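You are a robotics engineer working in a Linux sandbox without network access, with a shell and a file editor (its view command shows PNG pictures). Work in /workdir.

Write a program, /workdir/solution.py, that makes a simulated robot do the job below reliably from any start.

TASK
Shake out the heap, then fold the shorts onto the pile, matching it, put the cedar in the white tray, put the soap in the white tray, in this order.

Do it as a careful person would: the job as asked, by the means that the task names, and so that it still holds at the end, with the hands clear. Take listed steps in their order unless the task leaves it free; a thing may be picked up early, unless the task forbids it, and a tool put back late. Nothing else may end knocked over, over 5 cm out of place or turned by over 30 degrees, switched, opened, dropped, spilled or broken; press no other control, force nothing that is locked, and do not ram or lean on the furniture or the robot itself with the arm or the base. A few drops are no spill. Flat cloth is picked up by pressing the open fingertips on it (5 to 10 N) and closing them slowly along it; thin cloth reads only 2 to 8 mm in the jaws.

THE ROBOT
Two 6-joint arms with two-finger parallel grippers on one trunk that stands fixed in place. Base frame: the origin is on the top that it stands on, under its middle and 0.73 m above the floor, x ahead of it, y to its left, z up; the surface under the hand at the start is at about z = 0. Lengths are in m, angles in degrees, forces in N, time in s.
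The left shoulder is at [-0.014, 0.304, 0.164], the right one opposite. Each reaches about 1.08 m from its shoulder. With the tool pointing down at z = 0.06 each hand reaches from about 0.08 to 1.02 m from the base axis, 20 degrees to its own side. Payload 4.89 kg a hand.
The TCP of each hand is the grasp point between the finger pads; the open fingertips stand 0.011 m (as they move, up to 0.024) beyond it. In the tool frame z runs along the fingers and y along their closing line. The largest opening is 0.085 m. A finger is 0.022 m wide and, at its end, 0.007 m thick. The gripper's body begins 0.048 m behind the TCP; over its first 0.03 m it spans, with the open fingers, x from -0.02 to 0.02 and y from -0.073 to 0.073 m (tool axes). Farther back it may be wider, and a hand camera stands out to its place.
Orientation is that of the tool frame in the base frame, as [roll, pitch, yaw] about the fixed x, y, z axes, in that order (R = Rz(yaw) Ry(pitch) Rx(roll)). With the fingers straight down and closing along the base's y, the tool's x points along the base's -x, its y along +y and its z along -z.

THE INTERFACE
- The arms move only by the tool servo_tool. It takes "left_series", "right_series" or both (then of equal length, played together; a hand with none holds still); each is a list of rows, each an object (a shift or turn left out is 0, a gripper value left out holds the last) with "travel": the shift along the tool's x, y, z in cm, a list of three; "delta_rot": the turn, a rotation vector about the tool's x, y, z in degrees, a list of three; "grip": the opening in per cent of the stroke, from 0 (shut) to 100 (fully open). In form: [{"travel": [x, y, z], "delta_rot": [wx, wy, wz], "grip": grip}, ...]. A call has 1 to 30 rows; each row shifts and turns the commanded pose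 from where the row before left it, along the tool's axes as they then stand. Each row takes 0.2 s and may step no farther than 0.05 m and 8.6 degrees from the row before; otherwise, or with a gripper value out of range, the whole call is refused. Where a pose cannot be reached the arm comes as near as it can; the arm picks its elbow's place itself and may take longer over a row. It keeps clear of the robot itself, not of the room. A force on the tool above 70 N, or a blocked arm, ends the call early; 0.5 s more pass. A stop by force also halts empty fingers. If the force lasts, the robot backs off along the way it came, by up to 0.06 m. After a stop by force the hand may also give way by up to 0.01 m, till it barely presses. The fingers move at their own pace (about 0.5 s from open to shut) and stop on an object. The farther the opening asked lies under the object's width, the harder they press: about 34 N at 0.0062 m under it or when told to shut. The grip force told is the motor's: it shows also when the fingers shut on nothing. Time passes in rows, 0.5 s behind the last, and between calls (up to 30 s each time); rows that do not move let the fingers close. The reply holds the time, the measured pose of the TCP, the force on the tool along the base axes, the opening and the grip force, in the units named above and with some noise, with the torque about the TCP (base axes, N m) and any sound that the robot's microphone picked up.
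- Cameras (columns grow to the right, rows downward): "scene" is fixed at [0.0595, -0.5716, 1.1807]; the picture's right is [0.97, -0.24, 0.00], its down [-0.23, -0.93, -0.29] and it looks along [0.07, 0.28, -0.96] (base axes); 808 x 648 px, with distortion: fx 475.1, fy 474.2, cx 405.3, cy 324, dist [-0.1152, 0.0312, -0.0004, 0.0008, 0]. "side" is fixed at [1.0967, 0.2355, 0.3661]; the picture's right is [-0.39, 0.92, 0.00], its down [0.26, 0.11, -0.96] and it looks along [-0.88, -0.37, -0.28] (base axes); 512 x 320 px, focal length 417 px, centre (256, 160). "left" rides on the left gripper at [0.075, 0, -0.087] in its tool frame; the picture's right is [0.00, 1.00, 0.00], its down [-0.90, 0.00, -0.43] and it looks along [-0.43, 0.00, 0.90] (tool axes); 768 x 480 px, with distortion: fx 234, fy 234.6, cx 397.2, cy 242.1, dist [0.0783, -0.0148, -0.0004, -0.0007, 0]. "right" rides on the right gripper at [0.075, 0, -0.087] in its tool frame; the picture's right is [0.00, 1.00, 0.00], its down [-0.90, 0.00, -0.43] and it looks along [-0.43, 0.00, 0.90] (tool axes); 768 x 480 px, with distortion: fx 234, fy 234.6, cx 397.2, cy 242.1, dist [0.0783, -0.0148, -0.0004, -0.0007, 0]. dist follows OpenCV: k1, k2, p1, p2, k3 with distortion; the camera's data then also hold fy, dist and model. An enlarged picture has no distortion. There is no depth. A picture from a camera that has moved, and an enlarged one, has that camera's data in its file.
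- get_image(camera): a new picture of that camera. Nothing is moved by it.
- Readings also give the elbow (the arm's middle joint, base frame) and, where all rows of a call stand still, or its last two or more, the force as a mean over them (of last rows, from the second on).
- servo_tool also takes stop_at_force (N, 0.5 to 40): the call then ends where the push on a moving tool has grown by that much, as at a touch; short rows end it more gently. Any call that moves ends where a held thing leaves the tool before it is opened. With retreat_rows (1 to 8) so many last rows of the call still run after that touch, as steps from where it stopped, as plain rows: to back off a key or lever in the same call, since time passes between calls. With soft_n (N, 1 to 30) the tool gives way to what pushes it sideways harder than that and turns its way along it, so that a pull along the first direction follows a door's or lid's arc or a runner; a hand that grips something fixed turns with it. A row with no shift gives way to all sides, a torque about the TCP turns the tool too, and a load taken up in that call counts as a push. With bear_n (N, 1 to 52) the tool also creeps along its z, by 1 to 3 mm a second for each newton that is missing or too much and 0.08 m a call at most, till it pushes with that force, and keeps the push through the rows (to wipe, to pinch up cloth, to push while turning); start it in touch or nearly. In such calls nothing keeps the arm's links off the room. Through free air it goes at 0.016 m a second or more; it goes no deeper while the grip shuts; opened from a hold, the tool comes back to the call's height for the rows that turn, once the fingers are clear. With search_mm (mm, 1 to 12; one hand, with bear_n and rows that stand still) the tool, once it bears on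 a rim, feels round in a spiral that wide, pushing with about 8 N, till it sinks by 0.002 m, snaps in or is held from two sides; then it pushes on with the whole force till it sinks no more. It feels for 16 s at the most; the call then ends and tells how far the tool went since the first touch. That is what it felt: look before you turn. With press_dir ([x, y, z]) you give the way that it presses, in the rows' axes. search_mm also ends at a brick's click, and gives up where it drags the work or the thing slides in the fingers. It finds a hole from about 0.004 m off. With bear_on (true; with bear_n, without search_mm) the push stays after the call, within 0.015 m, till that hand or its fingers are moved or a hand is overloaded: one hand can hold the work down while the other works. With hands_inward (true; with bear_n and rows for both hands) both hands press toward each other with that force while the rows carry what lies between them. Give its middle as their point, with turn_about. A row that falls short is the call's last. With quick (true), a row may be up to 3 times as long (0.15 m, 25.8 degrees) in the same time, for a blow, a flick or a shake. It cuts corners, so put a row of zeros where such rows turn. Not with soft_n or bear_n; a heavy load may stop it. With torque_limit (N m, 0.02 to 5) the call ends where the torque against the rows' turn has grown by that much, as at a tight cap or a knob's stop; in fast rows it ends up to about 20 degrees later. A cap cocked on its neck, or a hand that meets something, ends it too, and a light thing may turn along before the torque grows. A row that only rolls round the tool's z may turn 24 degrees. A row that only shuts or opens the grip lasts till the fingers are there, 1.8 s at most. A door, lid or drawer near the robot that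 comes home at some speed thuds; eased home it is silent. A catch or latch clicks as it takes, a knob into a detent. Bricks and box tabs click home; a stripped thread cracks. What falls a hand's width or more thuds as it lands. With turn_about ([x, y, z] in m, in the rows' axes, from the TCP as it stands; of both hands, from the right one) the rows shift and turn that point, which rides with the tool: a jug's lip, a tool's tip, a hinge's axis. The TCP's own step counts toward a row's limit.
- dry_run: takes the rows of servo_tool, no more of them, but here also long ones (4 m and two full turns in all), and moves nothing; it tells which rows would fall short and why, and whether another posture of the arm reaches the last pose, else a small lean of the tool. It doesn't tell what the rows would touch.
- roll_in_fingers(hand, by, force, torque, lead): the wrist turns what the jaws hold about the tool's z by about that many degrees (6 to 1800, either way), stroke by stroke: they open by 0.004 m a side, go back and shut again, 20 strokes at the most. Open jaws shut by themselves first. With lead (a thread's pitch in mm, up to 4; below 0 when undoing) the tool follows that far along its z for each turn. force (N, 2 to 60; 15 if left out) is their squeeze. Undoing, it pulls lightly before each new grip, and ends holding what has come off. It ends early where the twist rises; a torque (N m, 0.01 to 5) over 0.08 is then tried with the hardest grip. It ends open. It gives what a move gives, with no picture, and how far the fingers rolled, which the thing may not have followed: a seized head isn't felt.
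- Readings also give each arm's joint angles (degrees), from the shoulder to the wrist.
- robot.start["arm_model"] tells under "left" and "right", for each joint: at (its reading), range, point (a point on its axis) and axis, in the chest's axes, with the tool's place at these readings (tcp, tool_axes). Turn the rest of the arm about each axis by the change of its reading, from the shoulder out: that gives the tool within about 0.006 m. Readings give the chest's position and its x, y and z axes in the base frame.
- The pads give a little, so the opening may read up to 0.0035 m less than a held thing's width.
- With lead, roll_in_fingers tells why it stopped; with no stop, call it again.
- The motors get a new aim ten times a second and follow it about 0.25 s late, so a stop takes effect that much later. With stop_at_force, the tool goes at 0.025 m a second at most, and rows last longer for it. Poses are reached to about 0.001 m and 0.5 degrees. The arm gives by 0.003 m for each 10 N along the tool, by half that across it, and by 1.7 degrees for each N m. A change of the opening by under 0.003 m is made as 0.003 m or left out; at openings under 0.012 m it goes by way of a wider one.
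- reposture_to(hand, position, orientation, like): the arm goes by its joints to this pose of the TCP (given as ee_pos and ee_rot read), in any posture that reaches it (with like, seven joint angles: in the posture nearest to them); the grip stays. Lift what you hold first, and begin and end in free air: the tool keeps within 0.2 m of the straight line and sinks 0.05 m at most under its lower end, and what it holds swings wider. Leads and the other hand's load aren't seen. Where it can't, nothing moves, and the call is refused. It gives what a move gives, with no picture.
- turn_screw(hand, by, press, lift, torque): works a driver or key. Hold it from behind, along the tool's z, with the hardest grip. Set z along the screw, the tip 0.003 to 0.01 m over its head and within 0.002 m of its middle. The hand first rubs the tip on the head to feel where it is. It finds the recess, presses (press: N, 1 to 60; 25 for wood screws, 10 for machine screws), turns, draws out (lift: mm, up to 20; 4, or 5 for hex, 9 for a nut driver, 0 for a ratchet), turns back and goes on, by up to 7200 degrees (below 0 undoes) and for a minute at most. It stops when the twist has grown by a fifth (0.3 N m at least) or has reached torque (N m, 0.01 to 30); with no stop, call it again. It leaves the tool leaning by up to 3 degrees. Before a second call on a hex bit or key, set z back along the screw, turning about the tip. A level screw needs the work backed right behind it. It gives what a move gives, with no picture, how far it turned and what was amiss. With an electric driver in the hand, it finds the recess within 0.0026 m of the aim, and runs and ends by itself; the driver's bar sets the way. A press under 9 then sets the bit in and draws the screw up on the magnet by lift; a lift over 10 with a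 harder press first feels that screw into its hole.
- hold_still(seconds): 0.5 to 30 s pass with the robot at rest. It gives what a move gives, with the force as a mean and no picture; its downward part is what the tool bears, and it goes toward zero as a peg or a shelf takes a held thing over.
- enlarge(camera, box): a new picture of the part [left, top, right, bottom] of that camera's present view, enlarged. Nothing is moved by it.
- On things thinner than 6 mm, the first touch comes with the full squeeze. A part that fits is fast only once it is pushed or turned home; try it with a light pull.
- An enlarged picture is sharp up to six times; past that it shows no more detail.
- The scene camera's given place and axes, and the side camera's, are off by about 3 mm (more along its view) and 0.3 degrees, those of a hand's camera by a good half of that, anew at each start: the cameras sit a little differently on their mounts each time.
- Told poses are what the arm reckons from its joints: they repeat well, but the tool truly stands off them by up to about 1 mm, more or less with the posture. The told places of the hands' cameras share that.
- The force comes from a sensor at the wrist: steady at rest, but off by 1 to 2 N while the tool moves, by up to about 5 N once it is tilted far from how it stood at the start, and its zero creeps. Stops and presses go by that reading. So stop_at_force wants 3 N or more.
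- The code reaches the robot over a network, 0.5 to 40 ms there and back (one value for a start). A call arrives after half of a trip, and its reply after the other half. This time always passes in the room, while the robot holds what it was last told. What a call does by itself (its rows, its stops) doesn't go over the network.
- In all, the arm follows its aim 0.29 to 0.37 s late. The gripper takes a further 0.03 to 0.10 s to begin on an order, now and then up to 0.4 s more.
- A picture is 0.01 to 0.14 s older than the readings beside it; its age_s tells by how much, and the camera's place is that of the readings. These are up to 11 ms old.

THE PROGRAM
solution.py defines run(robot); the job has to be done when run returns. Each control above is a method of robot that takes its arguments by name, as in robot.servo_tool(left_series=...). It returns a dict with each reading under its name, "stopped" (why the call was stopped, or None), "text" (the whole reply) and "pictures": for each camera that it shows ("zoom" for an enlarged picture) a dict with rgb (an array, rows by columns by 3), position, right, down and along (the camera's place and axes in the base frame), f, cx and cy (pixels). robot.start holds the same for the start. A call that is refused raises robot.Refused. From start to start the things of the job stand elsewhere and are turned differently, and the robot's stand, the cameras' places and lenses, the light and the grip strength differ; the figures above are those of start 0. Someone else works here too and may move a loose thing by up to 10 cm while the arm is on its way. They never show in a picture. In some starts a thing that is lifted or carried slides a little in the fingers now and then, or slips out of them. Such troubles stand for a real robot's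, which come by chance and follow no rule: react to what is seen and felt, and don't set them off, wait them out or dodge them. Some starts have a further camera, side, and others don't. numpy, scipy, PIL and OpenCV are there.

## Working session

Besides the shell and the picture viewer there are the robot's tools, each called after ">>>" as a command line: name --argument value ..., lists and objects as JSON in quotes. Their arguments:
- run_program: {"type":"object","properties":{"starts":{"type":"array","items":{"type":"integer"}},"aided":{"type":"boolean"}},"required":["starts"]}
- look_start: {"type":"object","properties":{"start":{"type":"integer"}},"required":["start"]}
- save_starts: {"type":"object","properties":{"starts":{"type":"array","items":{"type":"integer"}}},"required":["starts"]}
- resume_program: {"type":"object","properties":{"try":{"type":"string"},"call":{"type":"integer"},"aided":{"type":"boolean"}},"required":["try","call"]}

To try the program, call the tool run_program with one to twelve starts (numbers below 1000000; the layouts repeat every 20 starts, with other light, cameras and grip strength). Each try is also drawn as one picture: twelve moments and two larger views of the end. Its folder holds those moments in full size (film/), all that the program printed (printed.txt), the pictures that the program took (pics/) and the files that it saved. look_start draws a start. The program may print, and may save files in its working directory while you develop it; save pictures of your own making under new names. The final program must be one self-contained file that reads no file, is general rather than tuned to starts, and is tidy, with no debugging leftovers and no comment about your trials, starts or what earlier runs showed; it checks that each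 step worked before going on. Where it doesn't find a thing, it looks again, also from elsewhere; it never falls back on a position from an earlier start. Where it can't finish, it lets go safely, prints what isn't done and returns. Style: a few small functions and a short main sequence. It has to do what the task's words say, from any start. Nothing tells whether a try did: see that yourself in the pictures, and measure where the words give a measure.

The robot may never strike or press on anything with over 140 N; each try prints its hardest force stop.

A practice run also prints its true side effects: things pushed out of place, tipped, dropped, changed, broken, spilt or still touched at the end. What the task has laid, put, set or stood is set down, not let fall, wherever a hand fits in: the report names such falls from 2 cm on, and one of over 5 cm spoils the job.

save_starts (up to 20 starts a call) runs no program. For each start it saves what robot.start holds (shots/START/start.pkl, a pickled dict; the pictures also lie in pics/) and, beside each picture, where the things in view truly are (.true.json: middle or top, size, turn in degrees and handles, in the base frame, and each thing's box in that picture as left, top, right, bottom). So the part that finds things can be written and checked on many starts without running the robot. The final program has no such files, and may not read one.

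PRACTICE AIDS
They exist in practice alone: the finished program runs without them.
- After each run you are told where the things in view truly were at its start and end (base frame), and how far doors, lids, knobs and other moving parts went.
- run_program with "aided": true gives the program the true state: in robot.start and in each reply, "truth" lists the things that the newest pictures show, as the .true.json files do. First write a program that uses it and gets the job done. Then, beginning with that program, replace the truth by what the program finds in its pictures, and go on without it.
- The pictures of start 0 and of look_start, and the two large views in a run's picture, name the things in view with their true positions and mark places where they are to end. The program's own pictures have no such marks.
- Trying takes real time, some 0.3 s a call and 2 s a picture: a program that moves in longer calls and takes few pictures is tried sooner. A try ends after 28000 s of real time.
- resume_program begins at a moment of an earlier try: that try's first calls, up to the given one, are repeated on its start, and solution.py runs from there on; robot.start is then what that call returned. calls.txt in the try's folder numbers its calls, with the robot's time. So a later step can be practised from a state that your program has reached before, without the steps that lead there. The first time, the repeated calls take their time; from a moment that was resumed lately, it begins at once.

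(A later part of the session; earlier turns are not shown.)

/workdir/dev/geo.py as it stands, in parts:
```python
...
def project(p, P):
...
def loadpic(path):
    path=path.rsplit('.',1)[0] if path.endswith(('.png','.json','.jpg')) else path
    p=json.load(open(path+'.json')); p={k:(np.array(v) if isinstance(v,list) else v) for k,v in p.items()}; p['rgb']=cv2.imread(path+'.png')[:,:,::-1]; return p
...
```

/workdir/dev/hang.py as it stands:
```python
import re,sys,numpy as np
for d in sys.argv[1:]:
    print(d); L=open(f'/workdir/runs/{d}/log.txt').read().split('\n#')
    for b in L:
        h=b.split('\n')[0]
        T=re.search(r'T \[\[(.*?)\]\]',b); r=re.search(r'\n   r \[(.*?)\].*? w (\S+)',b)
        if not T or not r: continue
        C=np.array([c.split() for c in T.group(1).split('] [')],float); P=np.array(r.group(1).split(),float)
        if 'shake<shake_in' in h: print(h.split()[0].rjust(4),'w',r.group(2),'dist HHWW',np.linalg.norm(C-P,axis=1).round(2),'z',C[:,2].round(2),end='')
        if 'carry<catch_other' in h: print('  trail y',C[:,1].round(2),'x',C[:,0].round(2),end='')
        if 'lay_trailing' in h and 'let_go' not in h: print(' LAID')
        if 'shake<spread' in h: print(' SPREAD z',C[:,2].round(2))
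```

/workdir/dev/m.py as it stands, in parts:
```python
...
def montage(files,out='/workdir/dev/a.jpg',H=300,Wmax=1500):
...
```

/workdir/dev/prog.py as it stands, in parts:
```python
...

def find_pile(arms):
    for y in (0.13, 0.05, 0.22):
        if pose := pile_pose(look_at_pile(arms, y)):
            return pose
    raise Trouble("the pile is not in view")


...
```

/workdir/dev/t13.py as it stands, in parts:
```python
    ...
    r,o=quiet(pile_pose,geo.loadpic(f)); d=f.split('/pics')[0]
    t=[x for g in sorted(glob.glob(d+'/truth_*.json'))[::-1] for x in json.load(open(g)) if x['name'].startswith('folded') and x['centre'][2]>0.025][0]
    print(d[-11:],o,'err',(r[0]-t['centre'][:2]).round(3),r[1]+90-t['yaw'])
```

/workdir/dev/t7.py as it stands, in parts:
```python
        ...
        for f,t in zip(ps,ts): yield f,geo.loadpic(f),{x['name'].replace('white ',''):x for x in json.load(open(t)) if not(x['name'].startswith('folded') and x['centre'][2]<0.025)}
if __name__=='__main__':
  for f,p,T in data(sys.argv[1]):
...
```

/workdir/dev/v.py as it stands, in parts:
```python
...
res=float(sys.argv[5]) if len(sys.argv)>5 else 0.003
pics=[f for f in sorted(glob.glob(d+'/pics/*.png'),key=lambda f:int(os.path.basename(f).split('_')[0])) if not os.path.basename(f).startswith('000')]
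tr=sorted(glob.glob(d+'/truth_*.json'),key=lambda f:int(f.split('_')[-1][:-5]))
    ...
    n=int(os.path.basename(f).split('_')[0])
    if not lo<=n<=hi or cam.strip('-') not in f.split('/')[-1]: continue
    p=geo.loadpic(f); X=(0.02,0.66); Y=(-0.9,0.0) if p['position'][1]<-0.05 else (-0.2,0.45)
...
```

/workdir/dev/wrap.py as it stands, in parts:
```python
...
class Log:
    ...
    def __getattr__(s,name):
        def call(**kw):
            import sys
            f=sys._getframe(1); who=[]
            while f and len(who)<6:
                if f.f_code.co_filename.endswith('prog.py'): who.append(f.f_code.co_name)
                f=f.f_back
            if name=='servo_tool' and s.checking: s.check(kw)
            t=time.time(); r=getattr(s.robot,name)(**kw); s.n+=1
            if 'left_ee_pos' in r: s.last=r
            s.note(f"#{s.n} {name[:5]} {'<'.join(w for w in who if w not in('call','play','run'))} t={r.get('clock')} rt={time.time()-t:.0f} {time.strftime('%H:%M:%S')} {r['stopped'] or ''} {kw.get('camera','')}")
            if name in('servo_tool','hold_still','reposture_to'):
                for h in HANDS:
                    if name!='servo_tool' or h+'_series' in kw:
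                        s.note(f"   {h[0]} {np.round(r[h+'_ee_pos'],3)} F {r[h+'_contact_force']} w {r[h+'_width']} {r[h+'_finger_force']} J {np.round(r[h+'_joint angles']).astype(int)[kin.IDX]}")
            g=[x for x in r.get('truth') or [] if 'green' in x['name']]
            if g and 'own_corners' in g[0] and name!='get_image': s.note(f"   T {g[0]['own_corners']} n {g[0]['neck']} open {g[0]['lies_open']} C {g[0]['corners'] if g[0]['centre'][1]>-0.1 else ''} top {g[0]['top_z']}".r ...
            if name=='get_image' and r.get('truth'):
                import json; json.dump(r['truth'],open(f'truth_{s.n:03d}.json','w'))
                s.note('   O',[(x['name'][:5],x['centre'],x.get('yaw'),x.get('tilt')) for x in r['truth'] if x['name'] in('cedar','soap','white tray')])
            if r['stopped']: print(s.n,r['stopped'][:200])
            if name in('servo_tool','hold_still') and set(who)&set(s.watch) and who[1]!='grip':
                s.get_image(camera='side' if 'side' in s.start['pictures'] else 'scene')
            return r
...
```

View /workdir/dev/a.jpg

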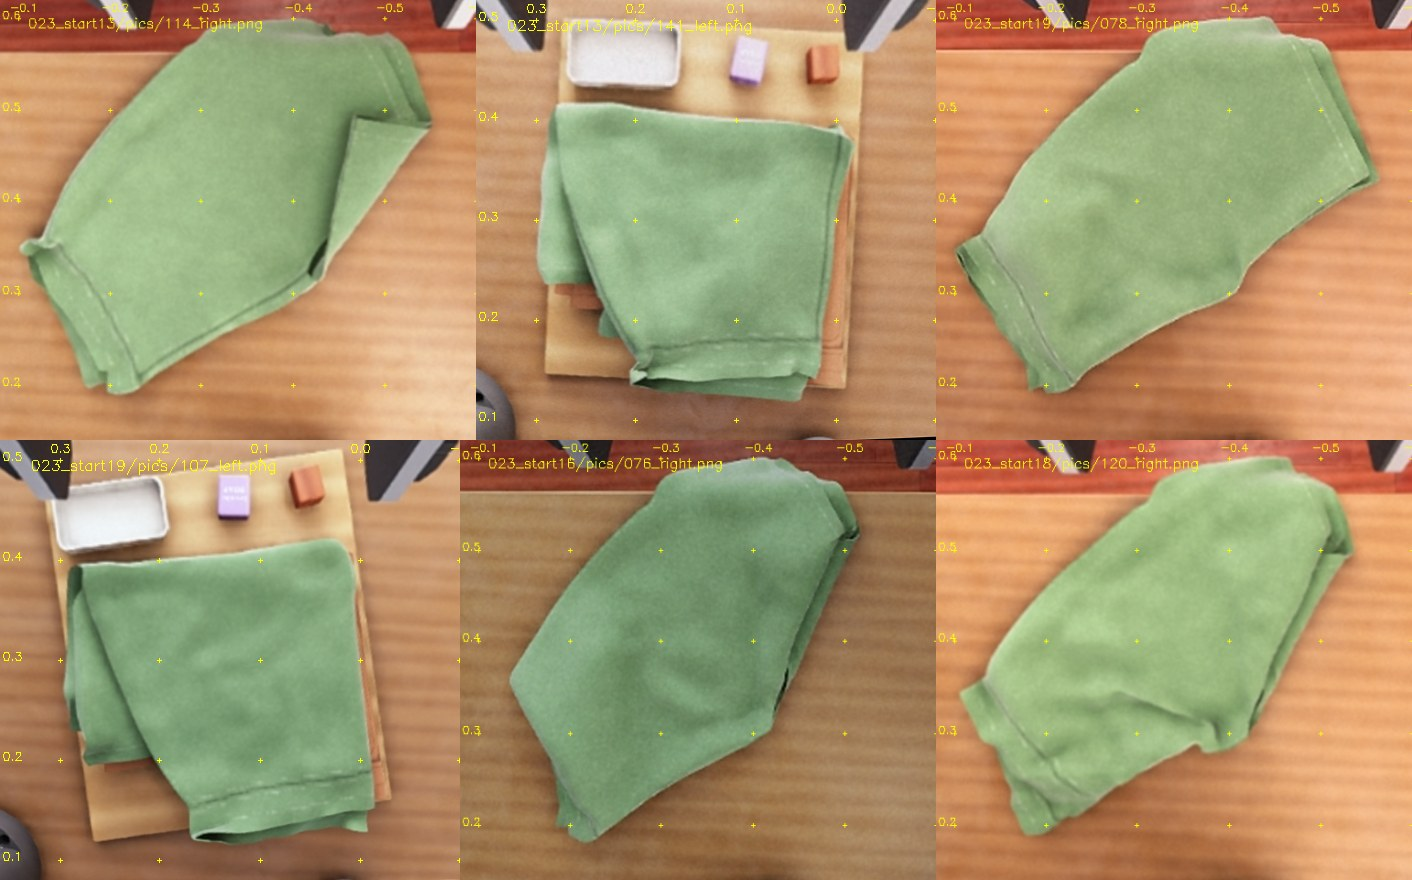

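```bash
cd /workdir/dev; python3 hang.py 023_start16 023_start18 023_start13; sed -i "s/    if not lo<=n<=hi or/    if 'side' in f or 'scene' in f or not lo<=n<=hi or/" v.py; python3 v.py 023_start16 76 999 - 0.0035; cp a.jpg b.jpg; python3 v.py 023_start18 1 999 - 0.0042; python3 -c "
import cv2,numpy as np
a,b=cv2.imread('b.jpg'),cv2.imread('a.jpg'); W=max(a.shape[1],b.shape[1]); cv2.imwrite('a.jpg',np.vstack([np.pad(x,((0,0),(0,W-x.shape[1]),(0,0))) for x in (a,b)]))"
```

```text
023_start16
   8 w 0.0051 dist HHWW [0.48 0.18 0.24 0.43] z [0.21 0.55 0.46 0.25] LAID
  18 w 0.0039 dist HHWW [0.02 0.68 0.66 0.46] z [0.68 0.   0.02 0.22] SPREAD z [0.48 0.49 0.03 0.04]
 SPREAD z [0.03 0.04 0.48 0.49]
  62 w 0.0039 dist HHWW [0.15 0.15 0.43 0.43] z [0.54 0.53 0.27 0.24] LAID
  74 w 0.0036 dist HHWW [0.61 0.52 0.09 0.26] z [0.07 0.16 0.62 0.44] SPREAD z [0.48 0.02 0.44 0.27]
 112 w 0.0039 dist HHWW [0.3  0.35 0.35 0.31] z [0.38 0.33 0.34 0.37] LAID
023_start18
   8 w 0.0032 dist HHWW [0.46 0.21 0.35 0.44] z [0.22 0.48 0.36 0.24] LAID
  18 w 0.0048 dist HHWW [0.54 0.49 0.03 0.14] z [0.14 0.19 0.66 0.56] LAID
  30 w 0.0045 dist HHWW [0.14 0.02 0.45 0.44] z [0.58 0.69 0.22 0.25] LAID
  42 w 0.0109 dist HHWW [0.58 0.49 0.07 0.25] z [0.1  0.2  0.64 0.45] LAID
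  54 w 0.0032 dist HHWW [0.04 0.61 0.6  0.4 ] z [0.65 0.08 0.08 0.28] SPREAD z [0.47 0.48 0.06 0.1 ]
 SPREAD z [0.05 0.04 0.46 0.49]
  98 w 0.0045 dist HHWW [0.12 0.13 0.42 0.42] z [0.57 0.56 0.26 0.26] LAID
 110 w 0.0048 dist HHWW [0.55 0.55 0.17 0.19] z [0.14 0.13 0.54 0.5 ] LAID
 122 w 0.004 dist HHWW [0.02 0.63 0.61 0.42] z [0.66 0.05 0.07 0.26] SPREAD z [0.49 0.48 0.05 0.07]
 SPREAD z [0.05 0.04 0.47 0.48]
023_start13
   8 w 0.0067 dist HHWW [0.47 0.18 0.24 0.43] z [0.22 0.54 0.46 0.26] LAID
  18 w 0.0032 dist HHWW [0.03 0.67 0.65 0.46] z [0.67 0.   0.03 0.22] SPREAD z [0.47 0.48 0.48 0.23]
  36 w 0.0049 dist HHWW [0.43 0.64 0.34 0.02] z [0.25 0.04 0.34 0.66] SPREAD z [0.04 0.48 0.2  0.5 ]
 SPREAD z [0.47 0.48 0.08 0.02]
 SPREAD z [0.05 0.03 0.47 0.49]
```

View /workdir/dev/a.jpg

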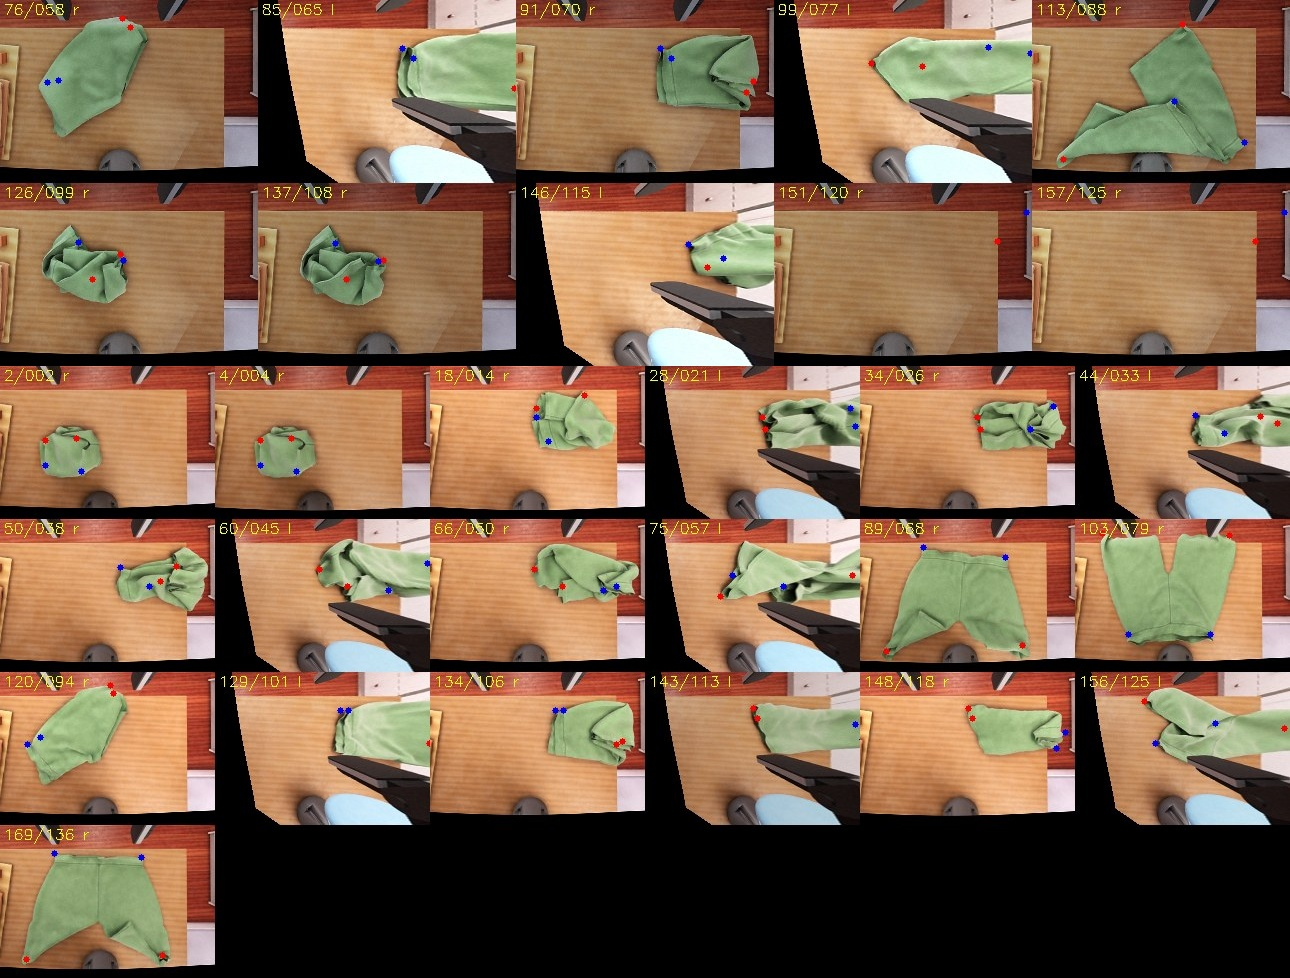

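```bash
cd /workdir/runs; awk '/^#88 /{p=1} /^#107 /{p=0} p' 023_start16/log.txt | grep -v "^   O" | cut -c1-150 | sed 's/<advance<fold_shorts//'; grep -n -i "slip\|slid" 023_start16/printed.txt 023_start16/calls.txt | head
```

```text
#88 get_i picture<look_at_table t=None rt=2 13:03:21  right
#89 servo move<pinch_at t=206.0 rt=14 13:03:36  
   l [ 0.092 -0.099  0.025] F [1.0, -0.3, -0.1] w 0.0552 0.2 J [ 70  18 126 154  87 -20]
   r [ 0.554 -0.529  0.026] F [-0.2, 0.0, 0.0] w 0.0552 0.1 J [-28  18 121 140  90 -15]
   T [[0.109 -0.112 0.01] [0.575 -0.529 0.017] [0.161 -0.743 0.008] [0.306 -0.498 0.021]] n [0.188 -0.62 0.008] open 0.63 C  top 0.029
#90 servo pinch<pinch_at t=213.6 rt=104 13:05:19  
   l [ 0.093 -0.1    0.025] F [1.0, -0.8, 5.2] w 0.0 3.7 J [ 70  18 126 154  87 -20]
   r [ 0.555 -0.529  0.026] F [1.0, 0.6, 6.9] w 0.0033 21.1 J [-28  18 121 140  90 -15]
   T [[0.09 -0.12 0.002] [0.573 -0.53 0.024] [0.168 -0.744 0.008] [0.31 -0.496 0.021]] n [0.194 -0.62 0.008] open 0.62 C  top 0.029
#91 servo grip<clear_hands<fold_shorts t=215.2 rt=22 13:05:42  
   l [ 0.093 -0.1    0.026] F [1.1, 0.1, -0.1] w 0.0549 0.1 J [ 70  18 126 154  87 -20]
   T [[0.112 -0.113 0.006] [0.573 -0.53 0.024] [0.168 -0.744 0.008] [0.31 -0.496 0.021]] n [0.194 -0.62 0.008] open 0.62 C  top 0.029
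#92 servo move<clear_hands<fold_shorts t=216.3 rt=12 13:05:54  
   l [ 0.153 -0.099  0.118] F [0.2, -0.9, 0.0] w 0.0549 0.1 J [ 63   8 120 137  86 -27]
   r [ 0.614 -0.529  0.117] F [-0.5, 0.4, -1.2] w 0.0033 21.5 J [-25  16 106 123  90 -12]
   T [[0.111 -0.153 0.008] [0.632 -0.531 0.116] [0.256 -0.747 0.008] [0.383 -0.491 0.026]] n [0.276 -0.623 0.008] open 0.59 C  top 0.116
#93 servo move<clear_hands<fold_shorts t=219.4 rt=27 13:06:21  
   l [0.45  0.301 0.299] F [1.0, -0.8, -0.3] w 0.0549 0.0 J [ -2 -14 110  95  90 -47]
   T [[0.111 -0.153 0.008] [0.632 -0.531 0.116] [0.256 -0.747 0.008] [0.383 -0.491 0.026]] n [0.276 -0.623 0.008] open 0.59 C  top 0.116
#94 servo move<clear_hands<fold_shorts t=225.8 rt=63 13:07:24  
   r [ 0.379 -0.42   0.07 ] F [0.7, 0.9, 1.3] w 0.0033 21.2 J [-39  -8 140 113  74  38]
   T [[0.324 -0.324 0.004] [0.384 -0.435 0.06] [0.453 -0.276 0.032] [0.389 -0.432 0.017]] n [0.271 -0.323 0.032] open 0.18 C  top 0.074
#95 servo grip<let_go<clear_hands<fold_shorts t=227.0 rt=10 13:07:34  
   r [ 0.38 -0.42  0.07] F [0.9, 1.0, 1.1] w 0.0381 0.1 J [-39  -8 140 113  74  38]
   T [[0.324 -0.324 0.004] [0.394 -0.427 0.052] [0.453 -0.277 0.033] [0.389 -0.432 0.017]] n [0.27 -0.322 0.031] open 0.18 C  top 0.08
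#96 servo move<let_go<clear_hands<fold_shorts t=227.9 rt=7 13:07:42  
   r [ 0.38 -0.42  0.14] F [0.1, 1.2, 0.2] w 0.0381 0.2 J [-39 -16 133  98  74  38]
   T [[0.324 -0.324 0.004] [0.409 -0.422 0.035] [0.453 -0.276 0.032] [0.389 -0.431 0.017]] n [0.27 -0.323 0.032] open 0.18 C  top 0.073
#97 servo move<clear_hands<fold_shorts t=230.1 rt=9 13:07:51  
   r [ 0.451 -0.701  0.298] F [0.7, 0.8, 1.3] w 0.0381 0.0 J [-53  11  82  68  87   6]
   T [[0.324 -0.324 0.004] [0.409 -0.421 0.036] [0.453 -0.276 0.032] [0.389 -0.431 0.017]] n [0.27 -0.323 0.032] open 0.18 C  top 0.073
#98 servo move<look_at_table t=232.5 rt=4 13:07:55  
   l [0.45  0.22  0.301] F [0.4, 0.1, 0.0] w 0.0849 0.0 J [  9 -10 106  96  90 -36]
   r [ 0.58  -0.399  0.332] F [0.5, 0.9, 1.6] w 0.0852 0.0 J [-10  20  66  56  95  -9]
   T [[0.324 -0.324 0.004] [0.409 -0.421 0.036] [0.453 -0.276 0.032] [0.389 -0.431 0.017]] n [0.27 -0.323 0.032] open 0.18 C  top 0.073
#99 get_i picture<look_at_table t=None rt=2 13:07:57  right
#100 servo move<grab_heap t=235.1 rt=6 13:08:03  
   r [ 0.361 -0.353  0.081] F [1.0, 1.4, 1.1] w 0.0852 0.1 J [ -8  -4 133 110  96 -19]
   T [[0.324 -0.324 0.004] [0.409 -0.422 0.034] [0.453 -0.276 0.032] [0.389 -0.431 0.017]] n [0.27 -0.323 0.032] open 0.18 C  top 0.073
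#101 servo grip<grab_heap t=237.2 rt=20 13:08:24  
   r [ 0.361 -0.352  0.081] F [1.0, 1.0, 1.2] w 0.0 17.1 J [ -8  -4 134 110  96 -19]
   T [[0.324 -0.324 0.004] [0.41 -0.421 0.034] [0.453 -0.276 0.032] [0.389 -0.431 0.017]] n [0.27 -0.323 0.032] open 0.18 C  top 0.073
#102 servo grip<grab_heap t=238.4 rt=10 13:08:34  
   r [ 0.361 -0.353  0.081] F [0.9, 0.9, 1.3] w 0.0681 0.1 J [ -8  -4 134 110  96 -19]
   T [[0.324 -0.324 0.004] [0.411 -0.417 0.031] [0.453 -0.276 0.032] [0.389 -0.431 0.017]] n [0.27 -0.322 0.032] open 0.18 C  top 0.075
#103 servo pinch<grab_heap t=251.8 rt=168 13:11:22  
   r [ 0.346 -0.356  0.04 ] F [1.6, 1.5, 4.5] w 0.0 17.0 J [ -9  -1 139 119  96 -20]
   T [[0.324 -0.324 0.001] [0.407 -0.396 0.042] [0.452 -0.279 0.032] [0.389 -0.432 0.017]] n [0.268 -0.323 0.029] open 0.18 C  top 0.066
#104 servo grip<clear_hands<fold_shorts t=253.9 rt=27 13:11:50  
   l [0.45  0.22  0.301] F [0.6, 0.0, 0.1] w 0.0549 0.0 J [  9 -10 106  96  90 -36]
   r [ 0.347 -0.356  0.041] F [0.9, -0.8, 1.7] w 0.0549 0.0 J [ -9  -1 139 119  97 -20]
   T [[0.321 -0.31 0.001] [0.398 -0.431 0.026] [0.449 -0.27 0.033] [0.384 -0.422 0.016]] n [0.264 -0.307 0.03] open 0.19 C  top 0.068
#105 servo move<clear_hands<fold_shorts t=254.8 rt=11 13:12:01  
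   l [0.45 0.22 0.38] F [0.8, -0.7, 0.5] w 0.0549 0.2 J [  9 -10  94  84  90 -36]
   r [ 0.345 -0.355  0.117] F [0.7, 0.5, 0.6] w 0.0552 0.1 J [ -9 -11 132 103  96 -20]
   T [[0.321 -0.31 0.002] [0.39 -0.439 0.026] [0.449 -0.27 0.032] [0.384 -0.421 0.016]] n [0.264 -0.307 0.03] open 0.19 C  top 0.071
#106 servo move<clear_hands<fold_shorts t=257.6 rt=9 13:12:10  
   l [0.449 0.3   0.3  ] F [0.7, 0.1, -0.4] w 0.0549 0.0 J [ -2 -14 109  95  90 -47]
   r [ 0.452 -0.7    0.3  ] F [0.5, 0.6, 0.7] w 0.0552 0.1 J [-53  11  82  68  87   6]
   T [[0.321 -0.31 0.002] [0.39 -0.439 0.026] [0.449 -0.27 0.032] [0.384 -0.421 0.016]] n [0.264 -0.307 0.03] open 0.19 C  top 0.071
```

```bash
cd /workdir/dev; python3 - <<'E'
import m,glob,cv2
fs=[]
for d in('023_start13','023_start19'):
    f=sorted(glob.glob(f'/workdir/runs/{d}/pics/*_side.png'))[1:]
    print(len(f)); fs+=[f[i] for i in(2,3,4,8,9,10,11,12,13,14)]
ims=[]
for f in fs:
    x=cv2.imread(f)[0:300,20:512]; cv2.putText(x,f[-28:-21]+f[-12:-9],(4,16),0,0.55,(0,255,255),2); ims.append(x)
m.montage(ims,H=228)
E
grep -A4 "fold_onto" ../runs/023_start13/log.txt | grep -E "^#.*(servo|hold)|^   T" | cut -c1-150 | sed 's/<advance.*//'
```

```text
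16
16
#90 servo move<fold_onto_pile
   T [[0.583 -0.493 -0.071] [0.598 -0.439 -0.101] [0.36 -0.123 0.032] [0.368 -0.145 0.001]] n [0.208 -0.177 0.011] open 0.45 C  top 0.032
#92 servo pinch<fold_onto_pile
   T [[0.59 -0.488 -0.062] [0.608 -0.42 -0.089] [0.374 -0.133 0.033] [0.379 -0.153 0.001]] n [0.221 -0.181 0.011] open 0.41 C  top 0.033
#94 servo move<carry<carry<fold_onto_pile
   T [[0.522 -0.178 0.074] [0.561 -0.166 0.119] [0.443 -0.177 0.067] [0.49 -0.217 0.067]] n [0.358 -0.3 0.026] open 0.09 C  top 0.316
#96 servo shake<fold_onto_pile
   T [[0.537 -0.19 0.075] [0.578 -0.169 0.121] [0.458 -0.192 0.061] [0.503 -0.229 0.068]] n [0.376 -0.318 0.024] open 0.08 C  top 0.316
#98 servo move<carry<carry<fold_onto_pile
   T [[0.25 0.242 0.1] [0.284 0.263 0.142] [0.187 0.185 0.093] [0.25 0.181 0.087]] n [0.191 0.04 0.046] open 0.1 C [[0.228 0.268 0.26] [0.184 0.02 0.1
#100 servo move<carry<carry<fold_onto_pile
   T [[0.127 0.246 0.084] [0.159 0.277 0.125] [0.06 0.188 0.082] [0.125 0.185 0.073]] n [0.053 0.046 0.037] open 0.1 C [[0.109 0.275 0.261] [0.058 0.0
#102 hold_ fold_onto_pile
   T [[0.131 0.245 0.084] [0.153 0.274 0.124] [0.074 0.186 0.079] [0.14 0.185 0.074]] n [0.092 0.042 0.03] open 0.09 C [[0.117 0.282 0.147] [0.079 0.0
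#104 servo move<carry<carry<fold_onto_pile
   T [[0.183 0.24 0.042] [0.241 0.273 0.046] [0.151 0.193 0.081] [0.163 0.189 0.043]] n [0.112 0.038 0.043] open 0.3 C [[0.183 0.24 0.042] [0.112 0.03
#106 servo grip<fold_onto_pile
   T [[0.183 0.24 0.042] [0.242 0.273 0.046] [0.148 0.194 0.079] [0.163 0.189 0.043]] n [0.111 0.037 0.043] open 0.31 C [[0.183 0.24 0.042] [0.112 0.0
#107 servo move<fold_onto_pile
   T [[0.183 0.24 0.042] [0.242 0.273 0.046] [0.148 0.194 0.079] [0.163 0.189 0.043]] n [0.111 0.037 0.043] open 0.31 C [[0.183 0.24 0.042] [0.112 0.0
#109 servo move<fold_onto_pile
   T [[0.183 0.24 0.042] [0.242 0.273 0.046] [0.148 0.194 0.079] [0.163 0.189 0.043]] n [0.111 0.037 0.043] open 0.31 C [[0.183 0.24 0.042] [0.112 0.0
#111 servo move<look_at_pile<matches_pile
   T [[0.183 0.24 0.042] [0.242 0.273 0.046] [0.148 0.194 0.079] [0.163 0.189 0.043]] n [0.111 0.037 0.043] open 0.31 C [[0.183 0.24 0.042] [0.112 0.0
```

View /workdir/dev/a.jpg

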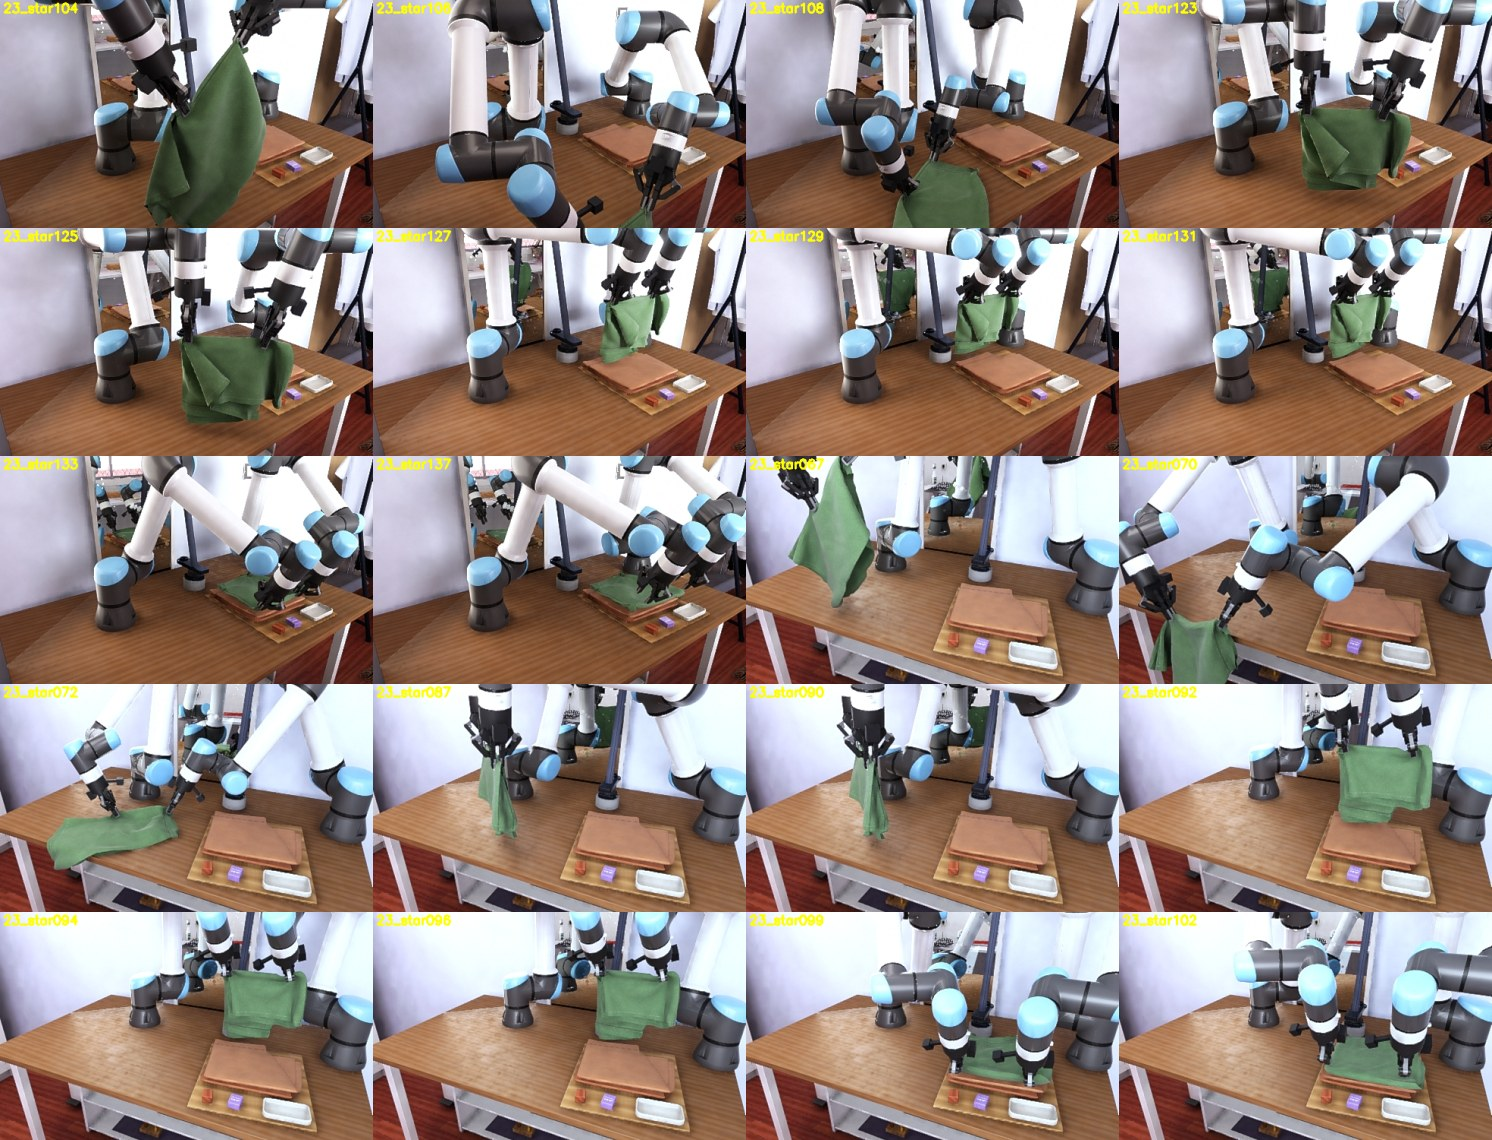

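```bash
cd /workdir/dev; cat > fin.py <<'E'
"""fin.py RUNDIR...: final fold in the pile's frame"""
import sys,glob,json,numpy as np,cv2,geo,m,re
def R(a): a=np.radians(a); return np.array([[np.cos(a),np.sin(a)],[-np.sin(a),np.cos(a)]])
def view(p,c,yaw,z,res=0.001):
    us=np.arange(0.2,-0.2,-res); vs=np.arange(0.21,-0.21,-res); U,V=np.meshgrid(us,vs,indexing='ij')
    P=np.stack([U,V],-1)@R(yaw)+c; uv=geo.project(p,np.dstack([P,U*0+z])).astype(np.float32)
    im=cv2.remap(np.ascontiguousarray(p['rgb'][:,:,::-1]),uv[...,0],uv[...,1],cv2.INTER_CUBIC)
    px=lambda u,v:(int((0.21-v)/res),int((0.2-u)/res))
    cv2.rectangle(im,px(0.139,0.1585),px(-0.139,-0.1585),(0,0,255),1); return im,px
if __name__=='__main__':
  ims=[]
  for d in sys.argv[1:]:
    d='/workdir/runs/'+d
    calls=[l for l in open(d+'/log.txt') if l.startswith('#') and 'get_i' in l]
    pics=[f for f in sorted(glob.glob(d+'/pics/*.png')) if '/000_' not in f]
    for c,f in zip(calls,pics):
        if 'matches_pile' not in c and not('find_pile' in c and not ims): continue
        T=json.load(open(d+'/truth_%03d.json'%int(c.split()[0][1:])))
        pile=[x for g in sorted(glob.glob(d+'/truth_*.json')) for x in json.load(open(g)) if x['name'].startswith('folded') and x['centre'][2]>0.025][-1]
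        cen,yaw=np.array(pile['centre'][:2]),pile['yaw']-90
        im,px=view(geo.loadpic(f),cen,yaw,0.055 if 'matches' in c else 0.036)
        if 'matches' in c:
            g=[x for x in T if 'green' in x['name']][0]; loc=lambda P:((np.array(P)[...,:2]-cen)@R(yaw).T)
            print(d[-11:],'corners',loc(g['corners']).round(3).tolist(),'own',loc(g['own_corners']).round(3).tolist(),'neck',loc(g['neck']).round(3),'top',g['top_z'],'open',g['lies_open'])
            for q in loc(g['corners']): cv2.circle(im,px(*q),3,(255,0,0),-1)
        cv2.putText(im,d[-11:],(4,14),0,0.5,(0,255,255),1); ims.append(im)
  m.montage(ims,H=350)
E
python3 fin.py 023_start13 023_start19
```

```text
023_start13 corners [[-0.085, 0.1], [-0.148, -0.112], [0.127, -0.138], [0.144, 0.145]] own [[-0.085, 0.1], [-0.027, 0.135], [-0.118, 0.053], [-0.103, 0.048]] neck [-0.149 -0.105] top 0.079 open 0.31
023_start19 corners [[0.15, 0.127], [-0.046, 0.137], [-0.158, -0.124], [0.133, -0.142]] own [[-0.047, 0.134], [-0.006, 0.147], [-0.125, 0.045], [-0.13, 0.041]] neck [-0.158 -0.124] top 0.08 open 0.31
```

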